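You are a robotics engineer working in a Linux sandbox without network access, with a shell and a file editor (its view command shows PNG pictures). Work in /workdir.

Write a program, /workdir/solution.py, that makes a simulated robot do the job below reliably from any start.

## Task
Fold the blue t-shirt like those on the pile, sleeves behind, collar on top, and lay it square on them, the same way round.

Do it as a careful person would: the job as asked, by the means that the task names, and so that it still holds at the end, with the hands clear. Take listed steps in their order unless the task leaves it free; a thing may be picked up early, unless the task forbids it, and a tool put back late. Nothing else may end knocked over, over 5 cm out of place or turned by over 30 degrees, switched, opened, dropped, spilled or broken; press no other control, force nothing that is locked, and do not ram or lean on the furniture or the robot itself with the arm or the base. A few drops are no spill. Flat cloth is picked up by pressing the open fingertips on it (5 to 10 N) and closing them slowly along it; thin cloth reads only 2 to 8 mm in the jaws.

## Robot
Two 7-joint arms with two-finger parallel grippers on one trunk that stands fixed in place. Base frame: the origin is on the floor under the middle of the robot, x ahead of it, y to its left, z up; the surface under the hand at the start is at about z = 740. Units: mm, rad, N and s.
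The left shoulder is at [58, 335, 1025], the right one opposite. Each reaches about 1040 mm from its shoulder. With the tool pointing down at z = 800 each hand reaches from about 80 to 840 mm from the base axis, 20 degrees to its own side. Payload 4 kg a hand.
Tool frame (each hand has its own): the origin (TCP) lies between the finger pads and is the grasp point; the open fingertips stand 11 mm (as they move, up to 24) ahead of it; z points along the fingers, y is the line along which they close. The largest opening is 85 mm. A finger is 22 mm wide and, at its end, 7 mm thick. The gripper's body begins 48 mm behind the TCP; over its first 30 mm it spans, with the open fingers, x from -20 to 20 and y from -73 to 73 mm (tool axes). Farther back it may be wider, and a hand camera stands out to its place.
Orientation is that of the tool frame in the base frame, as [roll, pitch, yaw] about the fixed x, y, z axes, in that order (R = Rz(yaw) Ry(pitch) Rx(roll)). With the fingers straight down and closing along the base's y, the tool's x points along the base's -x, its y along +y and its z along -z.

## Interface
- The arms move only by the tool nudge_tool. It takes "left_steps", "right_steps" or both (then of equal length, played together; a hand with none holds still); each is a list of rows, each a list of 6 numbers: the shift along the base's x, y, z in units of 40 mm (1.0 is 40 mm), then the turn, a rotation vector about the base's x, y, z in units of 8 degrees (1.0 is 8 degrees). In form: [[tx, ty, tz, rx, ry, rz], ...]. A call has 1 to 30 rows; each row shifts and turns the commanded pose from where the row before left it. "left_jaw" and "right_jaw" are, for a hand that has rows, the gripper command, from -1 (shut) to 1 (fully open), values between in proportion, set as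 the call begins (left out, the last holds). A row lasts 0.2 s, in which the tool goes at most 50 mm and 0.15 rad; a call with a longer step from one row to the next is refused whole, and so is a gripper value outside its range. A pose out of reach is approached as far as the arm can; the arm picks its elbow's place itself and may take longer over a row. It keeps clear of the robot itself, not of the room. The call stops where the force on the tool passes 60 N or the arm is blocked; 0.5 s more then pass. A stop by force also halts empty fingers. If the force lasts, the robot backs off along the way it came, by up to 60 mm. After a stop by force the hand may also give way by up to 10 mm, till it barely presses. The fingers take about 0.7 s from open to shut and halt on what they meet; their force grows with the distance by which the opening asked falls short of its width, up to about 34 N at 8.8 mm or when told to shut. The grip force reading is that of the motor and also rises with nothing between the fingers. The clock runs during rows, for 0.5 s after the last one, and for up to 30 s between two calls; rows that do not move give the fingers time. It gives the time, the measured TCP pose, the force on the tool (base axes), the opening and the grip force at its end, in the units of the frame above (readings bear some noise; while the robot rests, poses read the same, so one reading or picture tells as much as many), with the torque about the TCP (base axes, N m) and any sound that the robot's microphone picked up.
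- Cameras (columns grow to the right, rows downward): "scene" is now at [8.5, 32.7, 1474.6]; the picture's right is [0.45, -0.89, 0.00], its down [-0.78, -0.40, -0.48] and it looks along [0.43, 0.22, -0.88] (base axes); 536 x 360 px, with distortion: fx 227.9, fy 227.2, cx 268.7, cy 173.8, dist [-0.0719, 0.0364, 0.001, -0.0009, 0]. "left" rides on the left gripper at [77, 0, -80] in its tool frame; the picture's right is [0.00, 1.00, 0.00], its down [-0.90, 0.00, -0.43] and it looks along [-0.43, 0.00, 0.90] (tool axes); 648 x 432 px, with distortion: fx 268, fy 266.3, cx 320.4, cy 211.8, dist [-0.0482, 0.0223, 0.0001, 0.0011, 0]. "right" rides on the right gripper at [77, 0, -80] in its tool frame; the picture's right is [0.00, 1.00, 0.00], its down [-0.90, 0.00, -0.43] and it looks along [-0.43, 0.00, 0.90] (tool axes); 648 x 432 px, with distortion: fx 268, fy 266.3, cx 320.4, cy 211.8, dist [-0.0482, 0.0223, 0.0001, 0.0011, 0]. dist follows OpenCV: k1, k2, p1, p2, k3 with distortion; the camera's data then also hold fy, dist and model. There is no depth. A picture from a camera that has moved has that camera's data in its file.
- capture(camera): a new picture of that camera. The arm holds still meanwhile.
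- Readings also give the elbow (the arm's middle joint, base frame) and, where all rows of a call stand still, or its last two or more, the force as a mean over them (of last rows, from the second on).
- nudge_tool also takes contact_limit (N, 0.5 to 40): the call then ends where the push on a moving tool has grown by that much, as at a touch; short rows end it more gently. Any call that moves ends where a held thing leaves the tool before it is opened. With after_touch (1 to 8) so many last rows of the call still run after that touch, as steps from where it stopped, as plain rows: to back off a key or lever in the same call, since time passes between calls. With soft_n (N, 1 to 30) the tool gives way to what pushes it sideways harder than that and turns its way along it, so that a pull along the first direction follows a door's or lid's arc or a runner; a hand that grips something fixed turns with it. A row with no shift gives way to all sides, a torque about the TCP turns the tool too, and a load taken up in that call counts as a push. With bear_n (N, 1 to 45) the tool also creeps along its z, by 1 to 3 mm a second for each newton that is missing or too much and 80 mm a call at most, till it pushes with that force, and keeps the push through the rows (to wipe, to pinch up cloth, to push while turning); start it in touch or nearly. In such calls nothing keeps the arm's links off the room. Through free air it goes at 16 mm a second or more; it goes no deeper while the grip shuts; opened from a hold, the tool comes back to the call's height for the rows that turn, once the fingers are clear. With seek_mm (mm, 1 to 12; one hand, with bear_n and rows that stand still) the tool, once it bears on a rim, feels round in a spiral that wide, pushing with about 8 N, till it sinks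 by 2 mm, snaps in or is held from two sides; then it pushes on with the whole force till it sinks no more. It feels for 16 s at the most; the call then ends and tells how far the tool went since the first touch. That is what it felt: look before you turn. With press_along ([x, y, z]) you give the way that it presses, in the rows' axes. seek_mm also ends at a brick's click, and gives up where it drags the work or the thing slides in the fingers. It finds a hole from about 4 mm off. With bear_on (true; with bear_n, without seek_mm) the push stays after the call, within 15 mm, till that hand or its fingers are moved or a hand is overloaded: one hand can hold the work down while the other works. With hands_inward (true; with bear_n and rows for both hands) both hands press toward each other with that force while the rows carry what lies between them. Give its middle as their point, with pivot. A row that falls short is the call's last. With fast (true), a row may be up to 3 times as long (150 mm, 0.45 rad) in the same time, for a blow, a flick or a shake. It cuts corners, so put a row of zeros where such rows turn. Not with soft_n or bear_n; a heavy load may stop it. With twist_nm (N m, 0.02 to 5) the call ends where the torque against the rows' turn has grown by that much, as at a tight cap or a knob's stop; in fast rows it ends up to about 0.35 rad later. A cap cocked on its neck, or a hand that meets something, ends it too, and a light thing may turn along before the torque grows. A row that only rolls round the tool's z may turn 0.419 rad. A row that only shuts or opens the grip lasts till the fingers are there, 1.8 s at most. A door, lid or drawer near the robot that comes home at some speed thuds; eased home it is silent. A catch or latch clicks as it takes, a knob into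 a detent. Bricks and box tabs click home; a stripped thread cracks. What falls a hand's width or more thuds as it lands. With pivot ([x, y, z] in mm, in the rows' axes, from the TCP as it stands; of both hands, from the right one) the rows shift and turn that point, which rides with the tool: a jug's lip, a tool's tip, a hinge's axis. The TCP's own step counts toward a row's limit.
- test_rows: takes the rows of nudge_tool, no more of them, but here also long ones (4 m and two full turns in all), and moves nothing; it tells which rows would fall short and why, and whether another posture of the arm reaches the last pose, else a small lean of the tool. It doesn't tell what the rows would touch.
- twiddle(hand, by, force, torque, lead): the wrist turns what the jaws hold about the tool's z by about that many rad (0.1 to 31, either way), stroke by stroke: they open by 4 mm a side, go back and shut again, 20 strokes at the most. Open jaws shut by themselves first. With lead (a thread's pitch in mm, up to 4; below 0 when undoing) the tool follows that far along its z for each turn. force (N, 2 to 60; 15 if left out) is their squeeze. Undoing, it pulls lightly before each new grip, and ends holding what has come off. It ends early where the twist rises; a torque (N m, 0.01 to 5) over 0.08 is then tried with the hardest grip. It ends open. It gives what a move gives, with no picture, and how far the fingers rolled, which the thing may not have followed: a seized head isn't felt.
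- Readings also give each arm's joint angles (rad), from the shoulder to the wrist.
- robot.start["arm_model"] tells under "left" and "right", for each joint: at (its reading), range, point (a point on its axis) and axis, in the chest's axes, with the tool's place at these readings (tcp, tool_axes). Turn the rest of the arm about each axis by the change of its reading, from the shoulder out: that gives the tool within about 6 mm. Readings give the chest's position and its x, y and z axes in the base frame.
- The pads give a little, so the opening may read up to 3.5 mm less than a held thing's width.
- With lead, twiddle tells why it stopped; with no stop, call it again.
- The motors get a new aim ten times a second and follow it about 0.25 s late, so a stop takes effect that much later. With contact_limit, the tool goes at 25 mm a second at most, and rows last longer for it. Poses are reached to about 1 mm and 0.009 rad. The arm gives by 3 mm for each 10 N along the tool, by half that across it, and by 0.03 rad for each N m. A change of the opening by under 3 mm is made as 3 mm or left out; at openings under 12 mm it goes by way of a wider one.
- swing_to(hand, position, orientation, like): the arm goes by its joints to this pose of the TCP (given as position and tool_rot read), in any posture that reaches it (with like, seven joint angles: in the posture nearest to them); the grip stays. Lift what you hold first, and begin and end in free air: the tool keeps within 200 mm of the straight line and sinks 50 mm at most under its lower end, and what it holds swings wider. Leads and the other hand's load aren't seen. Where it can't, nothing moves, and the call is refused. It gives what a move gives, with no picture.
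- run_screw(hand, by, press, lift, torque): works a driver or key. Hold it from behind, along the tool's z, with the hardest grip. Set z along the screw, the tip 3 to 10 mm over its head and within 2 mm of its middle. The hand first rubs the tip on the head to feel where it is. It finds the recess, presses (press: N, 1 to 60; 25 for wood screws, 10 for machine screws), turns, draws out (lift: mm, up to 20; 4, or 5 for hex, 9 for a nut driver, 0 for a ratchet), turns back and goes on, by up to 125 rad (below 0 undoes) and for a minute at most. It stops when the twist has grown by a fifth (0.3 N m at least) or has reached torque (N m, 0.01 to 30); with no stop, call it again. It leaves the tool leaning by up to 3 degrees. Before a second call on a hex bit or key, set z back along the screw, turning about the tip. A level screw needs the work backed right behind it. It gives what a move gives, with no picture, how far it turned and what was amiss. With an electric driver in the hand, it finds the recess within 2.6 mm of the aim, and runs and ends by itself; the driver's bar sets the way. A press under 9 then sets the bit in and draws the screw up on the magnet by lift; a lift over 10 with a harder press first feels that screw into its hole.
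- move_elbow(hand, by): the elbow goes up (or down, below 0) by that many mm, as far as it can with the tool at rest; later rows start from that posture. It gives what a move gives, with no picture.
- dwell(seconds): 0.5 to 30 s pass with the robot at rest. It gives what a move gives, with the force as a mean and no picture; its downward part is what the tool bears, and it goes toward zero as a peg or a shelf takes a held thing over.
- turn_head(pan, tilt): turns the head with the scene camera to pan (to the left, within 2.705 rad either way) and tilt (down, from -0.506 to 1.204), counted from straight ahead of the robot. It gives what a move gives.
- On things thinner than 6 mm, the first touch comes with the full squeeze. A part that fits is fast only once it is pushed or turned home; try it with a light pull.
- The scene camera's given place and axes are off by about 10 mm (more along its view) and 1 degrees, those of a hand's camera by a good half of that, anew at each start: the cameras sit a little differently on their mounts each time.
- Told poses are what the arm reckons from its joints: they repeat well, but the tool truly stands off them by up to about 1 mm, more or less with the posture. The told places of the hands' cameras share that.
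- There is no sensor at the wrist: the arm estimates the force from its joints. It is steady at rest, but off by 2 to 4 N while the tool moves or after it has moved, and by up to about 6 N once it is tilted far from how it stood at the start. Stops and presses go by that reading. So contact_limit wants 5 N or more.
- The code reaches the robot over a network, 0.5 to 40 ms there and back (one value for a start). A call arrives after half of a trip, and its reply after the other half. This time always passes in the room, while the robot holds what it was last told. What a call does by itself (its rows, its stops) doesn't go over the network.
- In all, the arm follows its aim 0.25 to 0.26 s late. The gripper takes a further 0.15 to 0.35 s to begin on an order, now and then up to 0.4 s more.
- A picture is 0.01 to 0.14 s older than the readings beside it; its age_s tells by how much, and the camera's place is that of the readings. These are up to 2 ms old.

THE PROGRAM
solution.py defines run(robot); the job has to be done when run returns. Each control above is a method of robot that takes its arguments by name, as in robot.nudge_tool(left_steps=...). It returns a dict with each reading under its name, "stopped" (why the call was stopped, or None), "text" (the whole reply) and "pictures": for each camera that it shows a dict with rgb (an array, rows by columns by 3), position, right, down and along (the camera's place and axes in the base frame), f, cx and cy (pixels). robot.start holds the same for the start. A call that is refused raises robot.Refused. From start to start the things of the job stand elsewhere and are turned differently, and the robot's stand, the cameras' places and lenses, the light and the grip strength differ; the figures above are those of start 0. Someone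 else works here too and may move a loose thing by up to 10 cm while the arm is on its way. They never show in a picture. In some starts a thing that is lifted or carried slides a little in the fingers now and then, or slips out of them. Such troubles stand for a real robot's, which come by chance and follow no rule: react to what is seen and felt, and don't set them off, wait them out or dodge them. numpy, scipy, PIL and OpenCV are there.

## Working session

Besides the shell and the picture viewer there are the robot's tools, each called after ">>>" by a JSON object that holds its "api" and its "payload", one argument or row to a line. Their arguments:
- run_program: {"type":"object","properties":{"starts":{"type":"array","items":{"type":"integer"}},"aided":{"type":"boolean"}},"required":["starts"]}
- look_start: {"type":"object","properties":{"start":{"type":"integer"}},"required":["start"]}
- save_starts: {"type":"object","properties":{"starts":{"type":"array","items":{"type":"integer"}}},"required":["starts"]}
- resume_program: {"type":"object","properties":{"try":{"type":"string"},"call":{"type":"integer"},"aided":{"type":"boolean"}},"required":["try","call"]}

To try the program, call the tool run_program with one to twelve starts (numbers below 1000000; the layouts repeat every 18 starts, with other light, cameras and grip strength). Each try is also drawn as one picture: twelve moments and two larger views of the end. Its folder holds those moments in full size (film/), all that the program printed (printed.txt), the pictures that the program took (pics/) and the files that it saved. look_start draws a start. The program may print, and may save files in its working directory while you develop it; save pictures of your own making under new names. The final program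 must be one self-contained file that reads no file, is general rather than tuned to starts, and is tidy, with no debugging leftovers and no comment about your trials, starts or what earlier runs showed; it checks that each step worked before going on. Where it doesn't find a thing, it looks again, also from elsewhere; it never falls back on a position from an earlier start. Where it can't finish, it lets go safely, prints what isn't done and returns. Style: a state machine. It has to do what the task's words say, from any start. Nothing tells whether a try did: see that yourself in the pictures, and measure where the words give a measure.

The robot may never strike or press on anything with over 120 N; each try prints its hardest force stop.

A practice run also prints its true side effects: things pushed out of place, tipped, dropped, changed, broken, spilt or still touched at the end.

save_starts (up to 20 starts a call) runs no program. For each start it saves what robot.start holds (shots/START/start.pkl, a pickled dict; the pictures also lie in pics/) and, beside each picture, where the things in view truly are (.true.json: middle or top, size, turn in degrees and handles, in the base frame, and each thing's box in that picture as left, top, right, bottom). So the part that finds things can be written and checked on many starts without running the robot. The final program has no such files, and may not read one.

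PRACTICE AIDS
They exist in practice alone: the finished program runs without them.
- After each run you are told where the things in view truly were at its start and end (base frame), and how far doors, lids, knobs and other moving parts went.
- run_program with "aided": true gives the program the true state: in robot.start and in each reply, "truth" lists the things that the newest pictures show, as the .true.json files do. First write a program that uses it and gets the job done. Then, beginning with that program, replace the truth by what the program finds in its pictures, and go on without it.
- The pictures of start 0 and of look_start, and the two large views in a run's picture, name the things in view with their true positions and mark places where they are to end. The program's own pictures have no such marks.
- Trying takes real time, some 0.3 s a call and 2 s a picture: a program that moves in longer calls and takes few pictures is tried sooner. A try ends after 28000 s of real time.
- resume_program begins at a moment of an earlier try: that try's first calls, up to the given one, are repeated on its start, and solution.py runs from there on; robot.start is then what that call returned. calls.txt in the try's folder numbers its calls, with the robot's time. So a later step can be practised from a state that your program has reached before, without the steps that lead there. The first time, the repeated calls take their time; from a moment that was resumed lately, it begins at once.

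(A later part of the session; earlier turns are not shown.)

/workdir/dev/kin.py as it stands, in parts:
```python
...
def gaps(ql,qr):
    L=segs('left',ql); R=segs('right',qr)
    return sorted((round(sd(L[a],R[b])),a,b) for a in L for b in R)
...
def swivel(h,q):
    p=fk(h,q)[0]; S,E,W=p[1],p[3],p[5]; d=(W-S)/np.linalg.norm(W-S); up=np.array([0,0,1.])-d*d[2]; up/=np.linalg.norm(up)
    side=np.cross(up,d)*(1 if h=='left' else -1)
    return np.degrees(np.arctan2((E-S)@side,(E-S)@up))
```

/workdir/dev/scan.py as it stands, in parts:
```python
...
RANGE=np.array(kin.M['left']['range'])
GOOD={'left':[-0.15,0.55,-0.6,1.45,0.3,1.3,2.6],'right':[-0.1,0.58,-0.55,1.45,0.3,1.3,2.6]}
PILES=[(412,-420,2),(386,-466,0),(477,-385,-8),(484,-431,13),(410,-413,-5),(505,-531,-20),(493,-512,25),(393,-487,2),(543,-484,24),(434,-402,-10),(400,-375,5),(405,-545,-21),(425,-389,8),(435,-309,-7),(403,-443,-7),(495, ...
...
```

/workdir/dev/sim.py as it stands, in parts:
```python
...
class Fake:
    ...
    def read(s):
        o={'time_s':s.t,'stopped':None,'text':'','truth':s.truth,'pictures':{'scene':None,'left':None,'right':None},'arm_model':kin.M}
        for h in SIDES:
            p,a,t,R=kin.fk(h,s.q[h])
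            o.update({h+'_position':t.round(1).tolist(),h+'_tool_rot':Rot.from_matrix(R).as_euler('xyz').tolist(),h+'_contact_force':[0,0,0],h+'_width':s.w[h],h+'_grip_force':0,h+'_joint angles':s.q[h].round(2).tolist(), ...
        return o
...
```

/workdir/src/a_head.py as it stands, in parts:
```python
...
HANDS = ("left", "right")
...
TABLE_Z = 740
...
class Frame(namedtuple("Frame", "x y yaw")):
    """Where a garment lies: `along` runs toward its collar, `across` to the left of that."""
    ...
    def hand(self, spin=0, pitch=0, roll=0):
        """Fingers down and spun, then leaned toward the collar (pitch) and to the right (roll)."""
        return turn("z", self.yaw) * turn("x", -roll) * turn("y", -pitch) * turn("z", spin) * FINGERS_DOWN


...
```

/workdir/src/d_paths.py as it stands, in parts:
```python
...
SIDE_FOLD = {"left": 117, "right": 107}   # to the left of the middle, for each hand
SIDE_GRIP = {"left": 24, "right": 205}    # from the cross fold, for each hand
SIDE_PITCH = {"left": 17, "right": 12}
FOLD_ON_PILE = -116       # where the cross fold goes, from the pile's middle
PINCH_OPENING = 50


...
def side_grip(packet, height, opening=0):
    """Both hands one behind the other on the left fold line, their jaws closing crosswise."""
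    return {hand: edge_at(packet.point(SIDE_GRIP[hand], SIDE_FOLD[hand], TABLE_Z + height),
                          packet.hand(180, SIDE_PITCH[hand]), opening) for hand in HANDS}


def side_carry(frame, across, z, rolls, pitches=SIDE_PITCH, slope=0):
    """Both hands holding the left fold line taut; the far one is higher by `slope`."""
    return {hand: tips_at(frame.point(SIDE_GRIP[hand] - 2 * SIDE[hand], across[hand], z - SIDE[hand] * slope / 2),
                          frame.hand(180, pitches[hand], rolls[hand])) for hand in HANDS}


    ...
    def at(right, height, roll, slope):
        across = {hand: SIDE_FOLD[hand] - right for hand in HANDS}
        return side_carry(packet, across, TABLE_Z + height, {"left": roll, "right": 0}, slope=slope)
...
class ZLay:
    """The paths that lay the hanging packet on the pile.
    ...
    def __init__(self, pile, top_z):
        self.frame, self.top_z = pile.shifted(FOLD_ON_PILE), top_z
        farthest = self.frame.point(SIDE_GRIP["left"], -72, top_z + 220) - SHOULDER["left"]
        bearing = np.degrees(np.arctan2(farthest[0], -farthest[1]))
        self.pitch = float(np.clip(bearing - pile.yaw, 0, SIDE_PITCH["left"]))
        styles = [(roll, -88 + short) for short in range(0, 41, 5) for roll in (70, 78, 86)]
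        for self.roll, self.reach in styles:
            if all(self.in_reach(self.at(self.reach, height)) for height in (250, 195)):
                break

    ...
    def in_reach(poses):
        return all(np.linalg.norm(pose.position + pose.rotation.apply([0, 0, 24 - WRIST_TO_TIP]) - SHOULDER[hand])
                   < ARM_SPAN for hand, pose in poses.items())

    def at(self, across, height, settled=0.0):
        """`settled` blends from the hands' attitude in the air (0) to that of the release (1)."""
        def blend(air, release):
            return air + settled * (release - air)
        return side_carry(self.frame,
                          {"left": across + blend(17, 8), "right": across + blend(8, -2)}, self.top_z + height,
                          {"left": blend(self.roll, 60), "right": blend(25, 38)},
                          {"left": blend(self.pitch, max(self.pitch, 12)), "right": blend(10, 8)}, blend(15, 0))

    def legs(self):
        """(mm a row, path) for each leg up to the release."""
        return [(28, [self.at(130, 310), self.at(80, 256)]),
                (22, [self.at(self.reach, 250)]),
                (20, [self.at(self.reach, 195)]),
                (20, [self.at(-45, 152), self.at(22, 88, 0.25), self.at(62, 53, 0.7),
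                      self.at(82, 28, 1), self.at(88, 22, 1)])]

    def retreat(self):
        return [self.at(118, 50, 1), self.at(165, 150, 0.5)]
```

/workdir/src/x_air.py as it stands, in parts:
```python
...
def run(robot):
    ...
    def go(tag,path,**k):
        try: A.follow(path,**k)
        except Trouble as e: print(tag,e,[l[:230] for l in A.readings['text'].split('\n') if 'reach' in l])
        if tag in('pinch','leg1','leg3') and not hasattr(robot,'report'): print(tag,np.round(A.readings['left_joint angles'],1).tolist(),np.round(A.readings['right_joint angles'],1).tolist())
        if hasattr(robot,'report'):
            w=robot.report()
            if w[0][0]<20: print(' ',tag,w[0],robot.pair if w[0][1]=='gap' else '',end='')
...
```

>>> {"api": "run_program", "payload": {
  "starts": [19,24,25,34,35,23],
  "aided": true
}}

```text
start 19: the program crashed; ended at 6 s after 4 calls; force stops 0; side effects: none; picture: runs/018_start19/film.png
truly, at the start (base frame, mm): blue t-shirt middle [499.0, -118.0, 742.0], its own corners (two of the hem, then the upper outer ends) [[240.0, 65.0, 742.0], [239.0, -300.0, 743.0], [625.0, -392.0, 743.0], [626.0, 156.0, 743.0]], the middle of its top edge [723.0, -118.0, 742.0], 100% lying open; folded blue t-shirt middle [386.0, -466.0, 792.0], turned -90.0 degrees; folded blue t-shirt middle [391.0, -471.0, 771.0], turned -88.0 degrees; folded blue t-shirt middle [394.0, -467.0, 750.0], turned -91.0 degrees
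truly, at the end (base frame, mm): blue t-shirt middle [499.0, -118.0, 742.0], its own corners (two of the hem, then the upper outer ends) [[240.0, 65.0, 742.0], [239.0, -300.0, 743.0], [625.0, -392.0, 743.0], [626.0, 156.0, 743.0]], the middle of its top edge [723.0, -118.0, 742.0], 100% lying open; folded blue t-shirt middle [386.0, -466.0, 792.0], turned -90.0 degrees; folded blue t-shirt middle [391.0, -471.0, 771.0], turned -88.0 degrees; folded blue t-shirt middle [394.0, -467.0, 750.0], turned -91.0 degrees
Traceback (most recent call last):
  File "solution.py", line 251, in run
    go('park',[park]); A.look('scene')
    ~~^^^^^^^^^^^^^^^
  File "solution.py", line 244, in go
    w=robot.report()
Refused: no such method

start 24: the program crashed; ended at 7 s after 4 calls; force stops 0; side effects: none; picture: runs/018_start24/film.png
truly, at the start (base frame, mm): blue t-shirt middle [471.0, 8.0, 742.0], its own corners (two of the hem, then the upper outer ends) [[202.0, 177.0, 742.0], [221.0, -188.0, 743.0], [612.0, -260.0, 743.0], [584.0, 288.0, 743.0]], the middle of its top edge [695.0, 19.0, 742.0], 100% lying open; folded blue t-shirt middle [493.0, -512.0, 792.0], turned -65.0 degrees; folded blue t-shirt middle [499.0, -518.0, 771.0], turned -64.0 degrees; folded blue t-shirt middle [502.0, -510.0, 750.0], turned -67.0 degrees
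truly, at the end (base frame, mm): blue t-shirt middle [471.0, 8.0, 742.0], its own corners (two of the hem, then the upper outer ends) [[202.0, 177.0, 742.0], [221.0, -188.0, 743.0], [612.0, -260.0, 743.0], [584.0, 288.0, 743.0]], the middle of its top edge [695.0, 19.0, 742.0], 100% lying open; folded blue t-shirt middle [493.0, -512.0, 792.0], turned -65.0 degrees; folded blue t-shirt middle [499.0, -518.0, 771.0], turned -64.0 degrees; folded blue t-shirt middle [502.0, -510.0, 750.0], turned -67.0 degrees
Traceback (most recent call last):
  File "solution.py", line 251, in run
    go('park',[park]); A.look('scene')
    ~~^^^^^^^^^^^^^^^
  File "solution.py", line 244, in go
    w=robot.report()
Refused: no such method

start 25: the program crashed; ended at 4 s after 3 calls; force stops 0; side effects: none; picture: runs/018_start25/film.png
truly, at the start (base frame, mm): blue t-shirt middle [481.0, 38.0, 742.0], its own corners (two of the hem, then the upper outer ends) [[222.0, 221.0, 742.0], [221.0, -144.0, 743.0], [607.0, -236.0, 743.0], [608.0, 312.0, 743.0]], the middle of its top edge [705.0, 38.0, 742.0], 100% lying open; folded blue t-shirt middle [393.0, -487.0, 792.0], turned -88.0 degrees; folded blue t-shirt middle [399.0, -490.0, 771.0], turned -87.0 degrees; folded blue t-shirt middle [403.0, -486.0, 750.0], turned -89.0 degrees
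truly, at the end (base frame, mm): blue t-shirt middle [481.0, 38.0, 742.0], its own corners (two of the hem, then the upper outer ends) [[222.0, 221.0, 742.0], [221.0, -144.0, 743.0], [607.0, -236.0, 743.0], [608.0, 312.0, 743.0]], the middle of its top edge [705.0, 38.0, 742.0], 100% lying open; folded blue t-shirt middle [393.0, -487.0, 792.0], turned -88.0 degrees; folded blue t-shirt middle [399.0, -490.0, 771.0], turned -87.0 degrees; folded blue t-shirt middle [403.0, -486.0, 750.0], turned -89.0 degrees
Traceback (most recent call last):
  File "solution.py", line 251, in run
    go('park',[park]); A.look('scene')
    ~~^^^^^^^^^^^^^^^
  File "solution.py", line 244, in go
    w=robot.report()
Refused: no such method

start 34: the program crashed; ended at 4 s after 3 calls; force stops 0; side effects: none; picture: runs/018_start34/film.png
truly, at the start (base frame, mm): blue t-shirt middle [469.0, 108.0, 742.0], its own corners (two of the hem, then the upper outer ends) [[224.0, 310.0, 742.0], [196.0, -53.0, 743.0], [574.0, -175.0, 743.0], [617.0, 372.0, 743.0]], the middle of its top edge [692.0, 91.0, 742.0], 100% lying open; folded blue t-shirt middle [387.0, -291.0, 792.0], turned -103.0 degrees; folded blue t-shirt middle [387.0, -306.0, 771.0], turned -102.0 degrees; folded blue t-shirt middle [394.0, -299.0, 750.0], turned -105.0 degrees
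truly, at the end (base frame, mm): blue t-shirt middle [469.0, 108.0, 742.0], its own corners (two of the hem, then the upper outer ends) [[224.0, 310.0, 742.0], [196.0, -53.0, 743.0], [574.0, -175.0, 743.0], [617.0, 372.0, 743.0]], the middle of its top edge [692.0, 91.0, 742.0], 100% lying open; folded blue t-shirt middle [387.0, -291.0, 792.0], turned -103.0 degrees; cap carton middle [785.0, -470.0, 785.0], turned -94.0 degrees; folded blue t-shirt middle [387.0, -306.0, 771.0], turned -102.0 degrees; folded blue t-shirt middle [394.0, -299.0, 750.0], turned -105.0 degrees
Traceback (most recent call last):
  File "solution.py", line 251, in run
    go('park',[park]); A.look('scene')
    ~~^^^^^^^^^^^^^^^
  File "solution.py", line 244, in go
    w=robot.report()
Refused: no such method

start 35: the program crashed; ended at 19 s after 4 calls; force stops 0; side effects: none; picture: runs/018_start35/film.png
truly, at the start (base frame, mm): blue t-shirt middle [507.0, 124.0, 742.0], its own corners (two of the hem, then the upper outer ends) [[242.0, 299.0, 742.0], [253.0, -66.0, 743.0], [642.0, -146.0, 743.0], [625.0, 403.0, 743.0]], the middle of its top edge [731.0, 131.0, 742.0], 100% lying open; folded blue t-shirt middle [512.0, -338.0, 792.0], turned -64.0 degrees; folded blue t-shirt middle [518.0, -343.0, 771.0], turned -63.0 degrees; folded blue t-shirt middle [520.0, -335.0, 750.0], turned -66.0 degrees
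truly, at the end (base frame, mm): blue t-shirt middle [507.0, 124.0, 742.0], its own corners (two of the hem, then the upper outer ends) [[242.0, 299.0, 742.0], [253.0, -66.0, 743.0], [642.0, -146.0, 743.0], [625.0, 403.0, 743.0]], the middle of its top edge [731.0, 131.0, 742.0], 100% lying open; folded blue t-shirt middle [512.0, -338.0, 792.0], turned -64.0 degrees; folded blue t-shirt middle [518.0, -343.0, 771.0], turned -63.0 degrees; folded blue t-shirt middle [520.0, -335.0, 750.0], turned -66.0 degrees; cap carton middle [835.0, -470.0, 785.0], turned -94.0 degrees
Traceback (most recent call last):
  File "solution.py", line 251, in run
    go('park',[park]); A.look('scene')
    ~~^^^^^^^^^^^^^^^
  File "solution.py", line 244, in go
    w=robot.report()
Refused: no such method

start 23: the program crashed; ended at 6 s after 4 calls; force stops 0; side effects: none; picture: runs/018_start23/film.png
truly, at the start (base frame, mm): blue t-shirt middle [501.0, -20.0, 742.0], its own corners (two of the hem, then the upper outer ends) [[243.0, 164.0, 742.0], [240.0, -200.0, 743.0], [626.0, -295.0, 743.0], [630.0, 254.0, 743.0]], the middle of its top edge [725.0, -21.0, 742.0], 100% lying open; folded blue t-shirt middle [505.0, -531.0, 792.0], turned -110.0 degrees; folded blue t-shirt middle [505.0, -541.0, 771.0], turned -109.0 degrees; folded blue t-shirt middle [512.0, -535.0, 750.0], turned -112.0 degrees
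truly, at the end (base frame, mm): blue t-shirt middle [501.0, -20.0, 742.0], its own corners (two of the hem, then the upper outer ends) [[243.0, 164.0, 742.0], [240.0, -200.0, 743.0], [626.0, -295.0, 743.0], [630.0, 254.0, 743.0]], the middle of its top edge [725.0, -21.0, 742.0], 100% lying open; folded blue t-shirt middle [505.0, -531.0, 792.0], turned -110.0 degrees; folded blue t-shirt middle [505.0, -541.0, 771.0], turned -109.0 degrees; folded blue t-shirt middle [512.0, -535.0, 750.0], turned -112.0 degrees
Traceback (most recent call last):
  File "solution.py", line 251, in run
    go('park',[park]); A.look('scene')
    ~~^^^^^^^^^^^^^^^
  File "solution.py", line 244, in go
    w=robot.report()
Refused: no such method
```

```bash
cd /workdir/src; sed -i "s/hasattr(robot,'report')/(type(robot).__name__=='Fake')/g" x_air.py; cat a_head.py c_arms.py d_paths.py x_air.py > ../solution.py
```

```text
(no output)
```

>>> {"api": "run_program", "payload": {
  "starts": [19,24,25,34,35,23],
  "aided": true
}}

```text
start 19: the program ran to its end; ended at 64 s after 34 calls; force stops 0; side effects: none; picture: runs/019_start19/film.png
truly, at the start (base frame, mm): blue t-shirt middle [499.0, -118.0, 742.0], its own corners (two of the hem, then the upper outer ends) [[240.0, 65.0, 742.0], [239.0, -300.0, 743.0], [625.0, -392.0, 743.0], [626.0, 156.0, 743.0]], the middle of its top edge [723.0, -118.0, 742.0], 100% lying open; folded blue t-shirt middle [386.0, -466.0, 792.0], turned -90.0 degrees; folded blue t-shirt middle [391.0, -471.0, 771.0], turned -88.0 degrees; folded blue t-shirt middle [394.0, -467.0, 750.0], turned -91.0 degrees
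truly, at the end (base frame, mm): blue t-shirt middle [499.0, -118.0, 742.0], its own corners (two of the hem, then the upper outer ends) [[240.0, 65.0, 742.0], [239.0, -300.0, 743.0], [625.0, -392.0, 743.0], [626.0, 156.0, 743.0]], the middle of its top edge [723.0, -118.0, 742.0], 100% lying open; folded blue t-shirt middle [386.0, -466.0, 792.0], turned -90.0 degrees; folded blue t-shirt middle [391.0, -471.0, 771.0], turned -88.0 degrees; folded blue t-shirt middle [394.0, -467.0, 750.0], turned -91.0 degrees
touch stopped in row 10 (right hand): the force on the tool changed by as much as was asked; the commanded pose now lies on the row's line, as far along as the tool got [387.6, -466.3, 824.5] [-0.6, 0.7, 0.8]
15 70 -88
['stopped', 'text', 'every row is in reach', 'truth', 'pictures'] every row is in reach
pinch [0.4, 0.6, 0.0, 2.2, -0.1, 0.1, 0.1] [0.8, 1.1, 0.1, 0.8, 0.1, 1.1, -1.1]
leg1 [1.5, 0.8, 0.3, 1.3, -2.7, 0.2, 1.0] [0.1, 0.1, 0.4, 1.7, 0.4, 1.0, 0.2]
leg3 [1.6, 1.0, 0.5, 1.9, -2.9, 0.8, 1.2] [0.7, 0.7, 0.4, 2.0, 0.7, 0.7, -0.9]

start 24: the program ran to its end; ended at 63 s after 34 calls; force stops 0; side effects: none; picture: runs/019_start24/film.png
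truly, at the start (base frame, mm): blue t-shirt middle [471.0, 8.0, 742.0], its own corners (two of the hem, then the upper outer ends) [[202.0, 177.0, 742.0], [221.0, -188.0, 743.0], [612.0, -260.0, 743.0], [584.0, 288.0, 743.0]], the middle of its top edge [695.0, 19.0, 742.0], 100% lying open; folded blue t-shirt middle [493.0, -512.0, 792.0], turned -65.0 degrees; folded blue t-shirt middle [499.0, -518.0, 771.0], turned -64.0 degrees; folded blue t-shirt middle [502.0, -510.0, 750.0], turned -67.0 degrees
truly, at the end (base frame, mm): blue t-shirt middle [471.0, 8.0, 742.0], its own corners (two of the hem, then the upper outer ends) [[202.0, 177.0, 742.0], [221.0, -188.0, 743.0], [612.0, -260.0, 743.0], [584.0, 288.0, 743.0]], the middle of its top edge [695.0, 19.0, 742.0], 100% lying open; folded blue t-shirt middle [493.0, -512.0, 792.0], turned -65.0 degrees; folded blue t-shirt middle [499.0, -518.0, 771.0], turned -64.0 degrees; folded blue t-shirt middle [502.0, -510.0, 750.0], turned -67.0 degrees; cap carton middle [785.0, -620.0, 785.0], turned -94.0 degrees
touch stopped in row 10 (right hand): the force on the tool changed by as much as was asked; the commanded pose now lies on the row's line, as far along as the tool got [493.1, -511.9, 824.6] [0.4, 0.4, 2.2]
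0 78 -88
['stopped', 'text', 'every row is in reach', 'truth', 'pictures'] every row is in reach
pinch [0.4, 0.6, 0.0, 2.2, -0.7, 0.1, 0.7] [0.6, 1.1, -0.3, 0.8, 0.5, 1.1, -1.3]
leg1 [1.3, 1.2, 0.3, 0.7, -2.5, 0.0, 0.6] [-0.5, 0.4, -0.3, 1.4, 0.4, 1.0, 0.5]
leg3 [1.7, 2.1, 2.5, 1.3, -2.4, 1.1, -1.5] [0.8, 0.7, 0.7, 2.1, 0.9, 0.2, -0.6]
ret the left hand fell 121 mm short ["left hand out of reach, approached as far as the arm can: row 1 (row 1: the arm would meet the robot's body; short by 14.0 mm and 0.0 rad)"]
clear the left hand fell 561 mm short ["left hand out of reach, approached as far as the arm can: row 1 (row 1: the arm would meet the robot's body; short by 44.0 mm and 0.052 rad)"]
final the left hand fell 787 mm short ["left hand out of reach, approached as far as the arm can: row 1 (row 1: the arm would meet the robot's body; short by 46.0 mm and 0.07 rad)"]

start 25: the program ran to its end; ended at 59 s after 33 calls; force stops 0; side effects: none; picture: runs/019_start25/film.png
truly, at the start (base frame, mm): blue t-shirt middle [481.0, 38.0, 742.0], its own corners (two of the hem, then the upper outer ends) [[222.0, 221.0, 742.0], [221.0, -144.0, 743.0], [607.0, -236.0, 743.0], [608.0, 312.0, 743.0]], the middle of its top edge [705.0, 38.0, 742.0], 100% lying open; folded blue t-shirt middle [393.0, -487.0, 792.0], turned -88.0 degrees; folded blue t-shirt middle [399.0, -490.0, 771.0], turned -87.0 degrees; folded blue t-shirt middle [403.0, -486.0, 750.0], turned -89.0 degrees
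truly, at the end (base frame, mm): blue t-shirt middle [481.0, 38.0, 742.0], its own corners (two of the hem, then the upper outer ends) [[222.0, 221.0, 742.0], [221.0, -144.0, 743.0], [607.0, -236.0, 743.0], [608.0, 312.0, 743.0]], the middle of its top edge [705.0, 38.0, 742.0], 100% lying open; folded blue t-shirt middle [393.0, -487.0, 792.0], turned -88.0 degrees; folded blue t-shirt middle [399.0, -490.0, 771.0], turned -87.0 degrees; folded blue t-shirt middle [403.0, -486.0, 750.0], turned -89.0 degrees
touch stopped in row 10 (right hand): the force on the tool changed by as much as was asked; the commanded pose now lies on the row's line, as far along as the tool got [393.4, -486.9, 824.7] [2.1, 0.4, -0.3]
13 70 -88
['stopped', 'text', 'every row is in reach', 'truth', 'pictures'] every row is in reach
pinch [0.4, 0.6, 0.0, 2.2, -0.4, 0.1, 0.4] [0.6, 1.2, -0.4, 0.8, 0.6, 1.2, -1.4]
leg1 [1.4, 0.9, 0.2, 1.1, -2.7, 0.1, 1.1] [-0.6, 0.2, -0.4, 1.6, 0.5, 1.1, 0.1]
leg3 [1.6, 1.0, 0.5, 1.8, -2.9, 0.7, 1.1] [0.3, 0.6, 0.0, 2.0, 1.0, 0.8, -1.1]

start 34: the program ran to its end; ended at 61 s after 33 calls; force stops 0; side effects: none; picture: runs/019_start34/film.png
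truly, at the start (base frame, mm): blue t-shirt middle [469.0, 108.0, 742.0], its own corners (two of the hem, then the upper outer ends) [[224.0, 310.0, 742.0], [196.0, -53.0, 743.0], [574.0, -175.0, 743.0], [617.0, 372.0, 743.0]], the middle of its top edge [692.0, 91.0, 742.0], 100% lying open; folded blue t-shirt middle [387.0, -291.0, 792.0], turned -103.0 degrees; folded blue t-shirt middle [387.0, -306.0, 771.0], turned -102.0 degrees; folded blue t-shirt middle [394.0, -299.0, 750.0], turned -105.0 degrees
truly, at the end (base frame, mm): blue t-shirt middle [469.0, 108.0, 742.0], its own corners (two of the hem, then the upper outer ends) [[224.0, 310.0, 742.0], [196.0, -53.0, 743.0], [574.0, -175.0, 743.0], [617.0, 372.0, 743.0]], the middle of its top edge [692.0, 91.0, 742.0], 100% lying open; folded blue t-shirt middle [387.0, -291.0, 792.0], turned -103.0 degrees; folded blue t-shirt middle [387.0, -306.0, 771.0], turned -102.0 degrees; folded blue t-shirt middle [394.0, -299.0, 750.0], turned -105.0 degrees
touch stopped in row 11 (right hand): the force on the tool changed by as much as was asked; the commanded pose now lies on the row's line, as far along as the tool got [388.4, -291.7, 821.8] [-1.4, -0.7, 5.2]
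17 70 -88
['stopped', 'text', 'every row is in reach', 'truth', 'pictures'] every row is in reach
pinch [0.2, 0.6, -0.1, 2.3, -0.0, 0.0, 0.2] [0.8, 1.2, -0.0, 0.6, 0.2, 1.3, -1.2]
leg1 [0.7, 0.6, -0.5, 1.9, -2.7, 0.5, 1.6] [0.3, 0.2, 0.0, 1.6, 0.5, 1.4, -0.5]
leg3 [0.6, 0.9, -0.3, 2.3, -2.5, 1.0, 1.9] [0.6, 0.8, 0.0, 1.5, 0.5, 1.3, -1.1]

start 35: the program ran to its end; ended at 78 s after 34 calls; force stops 0; side effects: none; picture: runs/019_start35/film.png
truly, at the start (base frame, mm): blue t-shirt middle [507.0, 124.0, 742.0], its own corners (two of the hem, then the upper outer ends) [[242.0, 299.0, 742.0], [253.0, -66.0, 743.0], [642.0, -146.0, 743.0], [625.0, 403.0, 743.0]], the middle of its top edge [731.0, 131.0, 742.0], 100% lying open; folded blue t-shirt middle [512.0, -338.0, 792.0], turned -64.0 degrees; folded blue t-shirt middle [518.0, -343.0, 771.0], turned -63.0 degrees; folded blue t-shirt middle [520.0, -335.0, 750.0], turned -66.0 degrees
truly, at the end (base frame, mm): blue t-shirt middle [507.0, 124.0, 742.0], its own corners (two of the hem, then the upper outer ends) [[242.0, 299.0, 742.0], [253.0, -66.0, 743.0], [642.0, -146.0, 743.0], [625.0, 403.0, 743.0]], the middle of its top edge [731.0, 131.0, 742.0], 100% lying open; folded blue t-shirt middle [512.0, -338.0, 792.0], turned -64.0 degrees; folded blue t-shirt middle [518.0, -343.0, 771.0], turned -63.0 degrees; folded blue t-shirt middle [520.0, -335.0, 750.0], turned -66.0 degrees
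touch stopped in row 10 (right hand): the force on the tool changed by as much as was asked; the commanded pose now lies on the row's line, as far along as the tool got [512.5, -338.1, 825.1] [3.0, 1.4, 0.6]
1 70 -88
['stopped', 'text', 'every row is in reach', 'truth', 'pictures'] every row is in reach
pinch [0.3, 0.6, -0.0, 2.2, -0.1, 0.0, 0.1] [0.8, 1.2, 0.2, 0.7, 0.1, 1.2, -1.1]
leg1 [1.3, 0.8, 0.3, 1.4, -2.7, 0.3, 1.0] [0.2, 0.4, 0.1, 1.4, 0.3, 1.1, 0.3]
leg3 the left hand fell 39 mm short ["left hand out of reach, approached as far as the arm can: row 7 (row 7: the arm would meet the robot's body; short by 27.0 mm and 0.07 rad)"]
leg3 [1.6, 1.0, 0.7, 1.9, -3.1, 0.7, 1.0] [0.9, 0.7, 0.4, 1.8, 0.7, 0.7, -0.7]
ret the left hand fell 142 mm short ["left hand out of reach, approached as far as the arm can: row 1 (row 1: the arm would meet the robot's body; short by 27.0 mm and 0.035 rad)"]

start 23: the program ran to its end; ended at 62 s after 34 calls; force stops 0; side effects: none; picture: runs/019_start23/film.png
truly, at the start (base frame, mm): blue t-shirt middle [501.0, -20.0, 742.0], its own corners (two of the hem, then the upper outer ends) [[243.0, 164.0, 742.0], [240.0, -200.0, 743.0], [626.0, -295.0, 743.0], [630.0, 254.0, 743.0]], the middle of its top edge [725.0, -21.0, 742.0], 100% lying open; folded blue t-shirt middle [505.0, -531.0, 792.0], turned -110.0 degrees; folded blue t-shirt middle [505.0, -541.0, 771.0], turned -109.0 degrees; folded blue t-shirt middle [512.0, -535.0, 750.0], turned -112.0 degrees
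truly, at the end (base frame, mm): blue t-shirt middle [501.0, -20.0, 742.0], its own corners (two of the hem, then the upper outer ends) [[243.0, 164.0, 742.0], [240.0, -200.0, 743.0], [626.0, -295.0, 743.0], [630.0, 254.0, 743.0]], the middle of its top edge [725.0, -21.0, 742.0], 100% lying open; folded blue t-shirt middle [505.0, -531.0, 792.0], turned -110.0 degrees; folded blue t-shirt middle [505.0, -541.0, 771.0], turned -109.0 degrees; folded blue t-shirt middle [512.0, -535.0, 750.0], turned -112.0 degrees; cap carton middle [785.0, -620.0, 785.0], turned -94.0 degrees
touch stopped in row 11 (right hand): the force on the tool changed by as much as was asked; the commanded pose now lies on the row's line, as far along as the tool got [504.5, -530.4, 822.7] [-0.7, 1.2, 3.1]
17 70 -88
['stopped', 'text', 'every row is in reach', 'truth', 'pictures'] every row is in reach
pinch [0.4, 0.6, -0.0, 2.2, -0.0, 0.0, 0.0] [0.6, 1.1, -0.3, 0.8, 0.5, 1.1, -1.3]
leg1 [0.9, 1.1, -0.3, 0.7, -1.0, 0.5, -0.1] [-0.4, 0.5, -0.2, 1.2, 0.6, 1.4, -0.2]
leg3 [0.5, 1.3, -0.8, 1.3, -1.0, 0.1, 0.7] [0.0, 0.9, -0.1, 1.3, 0.8, 1.2, -0.8]
```

```bash
cd /workdir/dev; cat > scan3.py <<'E'
import numpy as np, kin, sys
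from multiprocessing import Pool
exec(open('../src/a_head.py').read()); exec(open('../src/d_paths.py').read())
from scan import PILES,RANGE,GOOD
def setsw(h,q,P,R,target):
    q=kin.ik(h,q,P,R,60)[0]
    for _ in range(200):
        e=target-kin.swivel(h,q)
        if abs(e)<1: break
        p,a,t,Rc=kin.fk(h,q); Jm=np.vstack([np.cross(a,t-p).T/300,a.T]); n=np.linalg.svd(Jm)[2][-1]
        d=(kin.swivel(h,q+1e-3*n)-kin.swivel(h,q))/1e-3
        q=kin.ik(h,q+n*np.clip(e/d,-.08,.08),P,R)[0]
    return q
def margins(q):
    out={}
    for h in q:
        m=np.minimum(q[h]-RANGE[:,0],RANGE[:,1]-q[h]); m[3]=min(m[3],q[h][3]-0.15)
        for i in range(7): out[f'{h[0]}{i+1}']=m[i]*200*(0.35 if i in(4,6) else 1)
    out['sing']=abs(q['left'][5])*150
    g=min((g-(115 if not {'cam','fing'}&{a,b} else 70 if not {a,b}<={'cam','fing'} else 50),a+'-'+b) for g,a,b in kin.gaps(q['left'],q['right'])[:10]); out[g[1]]=g[0]
    return out
def play(q,wps,log=False):
    q={h:np.array(v) for h,v in q.items()}; worst=[]
    for name,w in wps:
        cur={h:kin.fk(h,q[h])[2:] for h in w}
        rv={h:(w[h][1]*Rotation.from_matrix(cur[h][1]).inv()).as_rotvec() for h in w}
        n=max(max(1,int(np.linalg.norm(w[h][0]-cur[h][0])/50),int(np.linalg.norm(rv[h])/0.15)) for h in w)
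        for s in np.arange(1,n+1)/n:
            for h in w:
                q[h],e=kin.ik(h,q[h],cur[h][0]+s*(w[h][0]-cur[h][0]),Rotation.from_rotvec(s*rv[h]).as_matrix()@cur[h][1])
                if e>5e-3: worst.append((-round(e*300)-10,name,h[0]+'reach'))
            worst+=[(round(v),name,k) for k,v in margins(q).items()]
        if log: print(name,np.round(q['left'],1),round(kin.swivel('left',q['left'])),kin.fk('left',q['left'])[0][3].round(),np.round(q['right'],1),round(kin.swivel('right',q['right'])))
    seen=set(); o=[]
    for v,n,k in sorted(worst):
        if k not in seen: seen.add(k); o.append((v,n,k))
    return o
def job(a,log=False):
    P,k=a; pile=Frame(*P); pk=Frame(392,np.clip(pile.y+425,70,120),-22)
    g=side_grip(pk,120)
    q={'left':setsw('left',[0.2,0.6,-0.3,2.0,0.3,0.5,0.],g['left'][0],g['left'][1].as_matrix(),k['sl']),'right':setsw('right',[0.6,1.1,-0.3,0.8,0.5,1.1,-1.3],g['right'][0],g['right'][1].as_matrix(),k['sr'])}
    def lift(right,height,roll,slope): return side_carry(pk,{h:SIDE_FOLD[h]-right for h in HANDS},TABLE_Z+height,{'left':roll,'right':0},slope=slope)
    z=ZLay(pile,802); full=z.roll
    w=[('over',g),('pinch',side_grip(pk,6)),('l1',lift(15,60,0,0)),('l2',lift(130,210,k['up']*.4,5)),('up',lift(250,350,k['up'],15))]
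    z.roll=k['come']; w+=[('come',z.at(130,310)),('touch',z.at(80,256))]
    for z.roll in range(k['drag'],88,4):
        if all(z.in_reach(z.at(z.reach,h)) for h in (250,195)): break
    w+=[('drag',z.at(z.reach,250)),('drop',z.at(z.reach,195))]+[('b%d'%i,p) for i,p in enumerate(z.legs()[3][1])]+[('ret',p) for p in z.retreat()]
    return play(q,w,log)[:3]
if __name__=='__main__':
  with Pool(2) as p:
    for sl in (30,50,70):
      for up,come,drag in ((30,45,55),(45,55,62),(60,65,70)):
        r=p.map(job,[(P,dict(sl=sl,sr=10,up=up,come=come,drag=drag)) for P in PILES])
        print(sl,up,come,drag,sorted((x[0],i) for i,x in enumerate(r))[:5])
E
time python3 scan3.py
```

```text
30 30 45 55 [((2, 'drag', 'sing'), 16), ((3, 'b0', 'sing'), 1), ((3, 'b0', 'sing'), 17), ((3, 'ret', 'sing'), 15), ((6, 'b1', 'sing'), 11)]
30 45 55 62 [((0, 'drag', 'sing'), 12), ((0, 'drag', 'sing'), 14), ((1, 'drag', 'sing'), 2), ((1, 'drag', 'sing'), 9), ((1, 'drop', 'sing'), 15)]
30 60 65 70 [((1, 'come', 'sing'), 16), ((2, 'drag', 'sing'), 15), ((3, 'come', 'sing'), 2), ((3, 'come', 'sing'), 6), ((4, 'come', 'sing'), 1)]
50 30 45 55 [((-63, 'ret', 'l7'), 6), ((-56, 'ret', 'l7'), 10), ((-54, 'ret', 'l7'), 12), ((-50, 'ret', 'l7'), 0), ((-48, 'ret', 'l7'), 3)]
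50 45 55 62 [((0, 'drag', 'sing'), 12), ((0, 'drag', 'sing'), 14), ((1, 'drag', 'sing'), 9), ((1, 'drop', 'sing'), 15), ((2, 'drag', 'sing'), 2)]
50 60 65 70 [((1, 'come', 'sing'), 16), ((2, 'come', 'sing'), 6), ((2, 'drag', 'sing'), 15), ((3, 'come', 'sing'), 2), ((4, 'drag', 'sing'), 8)]
70 30 45 55 [((-46, 'ret', 'l7'), 17), ((-40, 'ret', 'l7'), 6), ((-35, 'ret', 'l7'), 10), ((-34, 'ret', 'l7'), 12), ((-30, 'ret', 'l7'), 3)]
70 45 55 62 [((-45, 'ret', 'l7'), 17), ((-38, 'ret', 'l7'), 6), ((-36, 'ret', 'l7'), 10), ((-35, 'ret', 'l7'), 12), ((-30, 'ret', 'l7'), 0)]
70 60 65 70 [((-29, 'ret', 'l7'), 17), ((-25, 'ret', 'l7'), 6), ((-24, 'ret', 'l7'), 10), ((-22, 'ret', 'l7'), 12), ((-20, 'ret', 'l7'), 8)]
real	0m23.615s
user	0m37.474s
sys	0m0.222s
```

```bash
cd /workdir/dev; python3 -c "
from scan3 import *
for i in (17,0,5):
  print(job((PILES[i],dict(sl=70,sr=10,up=30,come=45,drag=55)),True))
" | grep -v "^b[013]\|^l1\|^over\|^touch"
```

```text
pinch [-0.5  1.2 -1.4  2.2  1.7  1.1 -1.4] 69 [ 406.  516. 1175.] [ 0.7  1.2 -0.1  0.8  0.4  1.1 -1.3] 9
l2 [-0.4  0.9 -1.8  2.   1.1  1.2 -1.3] 71 [ 363.  478. 1277.] [ 0.6  0.7 -0.2  1.1  0.3  1.2 -1.2] 8
up [-0.3  0.9 -2.   1.8  1.   1.2 -1.4] 77 [ 362.  446. 1294.] [ 0.4  0.4 -0.2  1.2  0.3  1.5 -1. ] 7
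come [ 0.3  0.6 -1.4  1.6  1.2  0.8 -2.4] 44 [ 291.  272. 1372.] [ 0.4  0.3 -0.3  1.3  0.6  1.5 -0.2] 8
drag [ 0.7  1.  -1.1  1.1  1.5  0.7 -2.4] 51 [ 335.  113. 1258.] [-0.   0.4 -0.2  1.4  0.5  1.1  0.2] 7
drop [ 0.7  1.  -1.   1.1  1.6  0.6 -2.5] 48 [ 340.  107. 1246.] [-0.   0.4 -0.2  1.5  0.5  1.   0.1] 6
b2 [ 0.6  1.1 -0.9  1.8  2.5  1.  -3.6] 44 [ 361.  116. 1227.] [ 0.5  0.6 -0.1  1.8  0.9  0.8 -0.7] 2
b4 [ 0.7  1.2 -0.9  1.9  2.6  1.2 -3.7] 45 [ 361.   95. 1201.] [ 0.6  0.7 -0.   1.8  1.   0.9 -0.9] 1
ret [ 0.7  1.1 -0.9  2.   2.5  1.2 -3.7] 45 [ 356.  112. 1230.] [ 0.7  0.7 -0.   1.8  0.9  1.  -0.9] 2
ret [ 0.5  0.8 -1.1  2.1  2.3  0.9 -3.6] 40 [ 322.  213. 1333.] [ 0.6  0.5 -0.2  1.6  0.7  1.2 -0.6] 5
[(-46, 'ret', 'l7'), (16, 'come', 'cam-grip'), (30, 'ret', 'fore-fore')]
pinch [-0.4  1.2 -1.4  2.2  1.7  1.2 -1.5] 69 [ 416.  499. 1173.] [ 0.7  1.1 -0.1  0.8  0.4  1.1 -1.3] 9
l2 [-0.4  1.  -1.8  2.   1.2  1.2 -1.4] 71 [ 373.  460. 1274.] [ 0.5  0.7 -0.2  1.2  0.3  1.2 -1.2] 9
up [-0.3  0.9 -2.   1.7  1.   1.2 -1.4] 77 [ 370.  428. 1292.] [ 0.3  0.4 -0.2  1.2  0.3  1.5 -0.9] 7
come [ 0.4  0.7 -1.4  1.6  1.3  0.9 -2.2] 47 [ 297.  249. 1363.] [ 0.3  0.3 -0.2  1.4  0.5  1.6 -0.5] 5
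drag [ 0.9  1.  -1.1  1.1  1.6  0.7 -2.4] 52 [ 294.   70. 1259.] [-0.1  0.2 -0.1  1.6  0.5  1.1 -0. ] 1
drop [ 0.9  1.  -1.   1.2  1.8  0.7 -2.5] 49 [ 300.   62. 1244.] [-0.1  0.2 -0.1  1.8  0.5  1.  -0.1] 1
b2 [ 0.6  1.2 -1.   1.9  2.6  0.9 -3.4] 51 [ 379.  120. 1201.] [ 0.4  0.6 -0.   1.9  0.8  0.9 -0.9] 2
b4 [ 0.6  1.2 -1.   2.   2.8  1.  -3.4] 54 [ 399.  125. 1167.] [ 0.5  0.7 -0.   1.9  0.9  1.  -1.1] 2
ret [ 0.5  1.2 -1.   2.1  2.8  1.  -3.5] 53 [ 400.  151. 1197.] [ 0.5  0.7 -0.1  1.8  0.8  1.1 -1. ] 3
ret [ 0.4  0.8 -1.1  2.1  2.5  0.8 -3.4] 45 [ 351.  229. 1312.] [ 0.5  0.5 -0.1  1.7  0.6  1.3 -0.8] 5
[(-28, 'b4', 'l7'), (19, 'b4', 'l5'), (40, 'over', 'cam-grip')]
pinch [-0.4  1.2 -1.4  2.2  1.7  1.2 -1.5] 69 [ 416.  499. 1173.] [ 0.7  1.1 -0.1  0.8  0.4  1.1 -1.3] 9
l2 [-0.4  1.  -1.8  2.   1.2  1.2 -1.4] 71 [ 373.  460. 1274.] [ 0.5  0.7 -0.2  1.2  0.3  1.2 -1.2] 9
up [-0.3  0.9 -2.   1.7  1.   1.2 -1.4] 77 [ 370.  428. 1292.] [ 0.3  0.4 -0.2  1.2  0.3  1.5 -0.9] 7
come [ 0.5  1.1 -1.6  0.8  1.2  1.1 -1.2] 84 [ 400.  173. 1217.] [ 0.1  0.7 -0.1  0.7  0.5  1.8 -0.3] 4
drag [ 0.8  1.4 -1.6  0.7  1.3  0.6 -1.2] 92 [ 363.   49. 1105.] [-0.3  0.5 -0.1  1.2  0.5  1.3 -0.1] 3
drop [ 0.7  1.5 -1.6  0.7  1.3  0.5 -1.2] 90 [ 374.   55. 1076.] [-0.3  0.5 -0.1  1.3  0.5  1.2 -0.2] 3
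b2 [ 0.4  1.5 -1.4  1.2  1.5  0.3 -1.4] 80 [ 452.  179. 1046.] [ 0.   0.8  0.   1.3  0.7  1.1 -0.7] 0
b4 [ 0.4  1.5 -1.3  1.2  1.5  0.3 -1.4] 79 [ 458.  194. 1040.] [ 0.1  0.9  0.1  1.3  0.7  1.2 -0.7] -1
ret [ 0.3  1.5 -1.4  1.3  1.5  0.3 -1.4] 79 [ 466.  224. 1057.] [ 0.2  0.9  0.   1.2  0.7  1.3 -0.7] -1
ret [ 0.1  1.4 -1.5  1.4  1.3  0.4 -1.3] 85 [ 474.  284. 1086.] [ 0.2  0.8 -0.   1.   0.6  1.5 -0.6] 2
[(40, 'over', 'cam-grip'), (45, 'b1', 'sing'), (49, 'come', 'wrist-fore')]
```

```bash
cd /workdir/src; python3 - <<'E'
s=open('d_paths.py').read()
s=s.replace('SIDE_PITCH = {"left": 17, "right": 12}','SIDE_SPIN = {"left": 0, "right": 180}     # the cameras stand outside the pair of hands\nSIDE_PITCH = {"left": 12, "right": 12}')
s=s.replace("packet.hand(180, SIDE_PITCH[hand])","packet.hand(SIDE_SPIN[hand], SIDE_PITCH[hand])").replace("frame.hand(180, pitches[hand], rolls[hand])","frame.hand(SIDE_SPIN[hand], pitches[hand], rolls[hand])")
s=s.replace('np.clip(bearing - pile.yaw, 0, SIDE_PITCH["left"])','np.clip(bearing - pile.yaw, 0, 18)')
s=s.replace('{"left": blend(self.roll, 60), "right": blend(25, 38)}','{"left": blend(self.roll, EL), "right": blend(TR, ER)}').replace('{"left": blend(self.pitch, max(self.pitch, 12)), "right": blend(10, 8)}','{"left": blend(self.pitch, 12), "right": 10}')
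s=s.replace("PINCH_OPENING = 50","PINCH_OPENING = 50\nEL,ER,TR=60,38,25")
open('d_paths.py','w').write(s)
s=open('../dev/scan3.py').read()
s=s.replace("[0.2,0.6,-0.3,2.0,0.3,0.5,0.]","[-0.4,1.2,-1.4,2.2,1.7,1.2,1.7]").replace("    P,k=a;","    P,k=a; globals().update({n:k[n] for n in ('EL','ER','TR') if n in k});")
s=s[:s.index("if __name__")]+'''if __name__=='__main__':
  with Pool(2) as p:
    for sl in (65,80):
     for EL_,ER_,TR_ in ((60,38,25),(50,35,20)):
      for up,come,drag in ((30,45,55),(45,55,62)):
        r=p.map(job,[(P,dict(sl=sl,sr=10,up=up,come=come,drag=drag,EL=EL_,ER=ER_,TR=TR_)) for P in PILES])
        print(sl,EL_,up,come,drag,sorted((x[0],i) for i,x in enumerate(r))[:5])
'''
open('../dev/scan3.py','w').write(s)
E
cd ../dev; python3 scan3.py
```

```text
65 60 30 45 55 [((0, 'b3', 'sing'), 15), ((2, 'b4', 'l5'), 13), ((2, 'drag', 'sing'), 16), ((8, 'come', 'fore-fore'), 6), ((11, 'b4', 'l5'), 4)]
65 60 45 55 62 [((0, 'b3', 'sing'), 15), ((2, 'touch', 'sing'), 16), ((7, 'b4', 'l5'), 4), ((8, 'b2', 'sing'), 11), ((10, 'b4', 'l5'), 14)]
65 50 30 45 55 [((-1, 'ret', 'fore-upper'), 6), ((2, 'drag', 'sing'), 16), ((14, 'drag', 'fore-upper'), 7), ((17, 'drag', 'wrist-upper'), 1), ((22, 'ret', 'sing'), 2)]
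65 50 45 55 62 [((-1, 'ret', 'fore-upper'), 6), ((2, 'b2', 'sing'), 15), ((2, 'touch', 'sing'), 16), ((11, 'touch', 'sing'), 13), ((14, 'b1', 'sing'), 11)]
80 60 30 45 55 [((8, 'come', 'fore-fore'), 6), ((12, 'come', 'r6'), 15), ((13, 'come', 'wrist-fore'), 8), ((14, 'drag', 'fore-upper'), 7), ((17, 'b4', 'l5'), 13)]
80 60 45 55 62 [((12, 'come', 'r6'), 15), ((17, 'b4', 'l5'), 13), ((18, 'b1', 'l5'), 6), ((18, 'b4', 'l5'), 10), ((18, 'b4', 'l5'), 16)]
80 50 30 45 55 [((-1, 'ret', 'fore-upper'), 6), ((14, 'drag', 'fore-upper'), 7), ((17, 'drag', 'wrist-upper'), 1), ((27, 'come', 'r6'), 15), ((28, 'b0', 'l5'), 8)]
80 50 45 55 62 [((-1, 'ret', 'fore-upper'), 6), ((25, 'drag', 'wrist-upper'), 7), ((27, 'come', 'r6'), 15), ((28, 'drag', 'wrist-upper'), 1), ((28, 'ret', 'fore-fore'), 17)]
```

```bash
cd /workdir/dev; ls ../runs/019_start19/pics/*.png | xargs -n1 basename | tr '\n' ' '; python3 -c "
import cv2,glob,numpy as np
rows=[]
for r in ('19','34','24'):
  f=sorted(glob.glob('../runs/019_start%s/pics/*_scene.png'%r))[1:4]
  rows.append(np.hstack([cv2.resize(cv2.imread(x),(429,288),interpolation=cv2.INTER_AREA) for x in f]))
f=[x for x in sorted(glob.glob('../runs/019_start19/pics/*.png'))[3:] if 'scene' not in x]
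im=[cv2.resize(cv2.imread(x),(429,286),interpolation=cv2.INTER_AREA) for x in f]
rows+=[np.hstack(im[:3]),np.hstack(im[3:6])]
cv2.imwrite('/tmp/b.png',np.clip(np.vstack(rows)*1.3,0,255).astype(np.uint8))"
```

```text
000_left.png 000_right.png 000_scene.png 005_scene.png 010_right.png 013_right.png 017_left.png 018_right.png 020_left.png 021_right.png 022_scene.png 034_scene.png 
```

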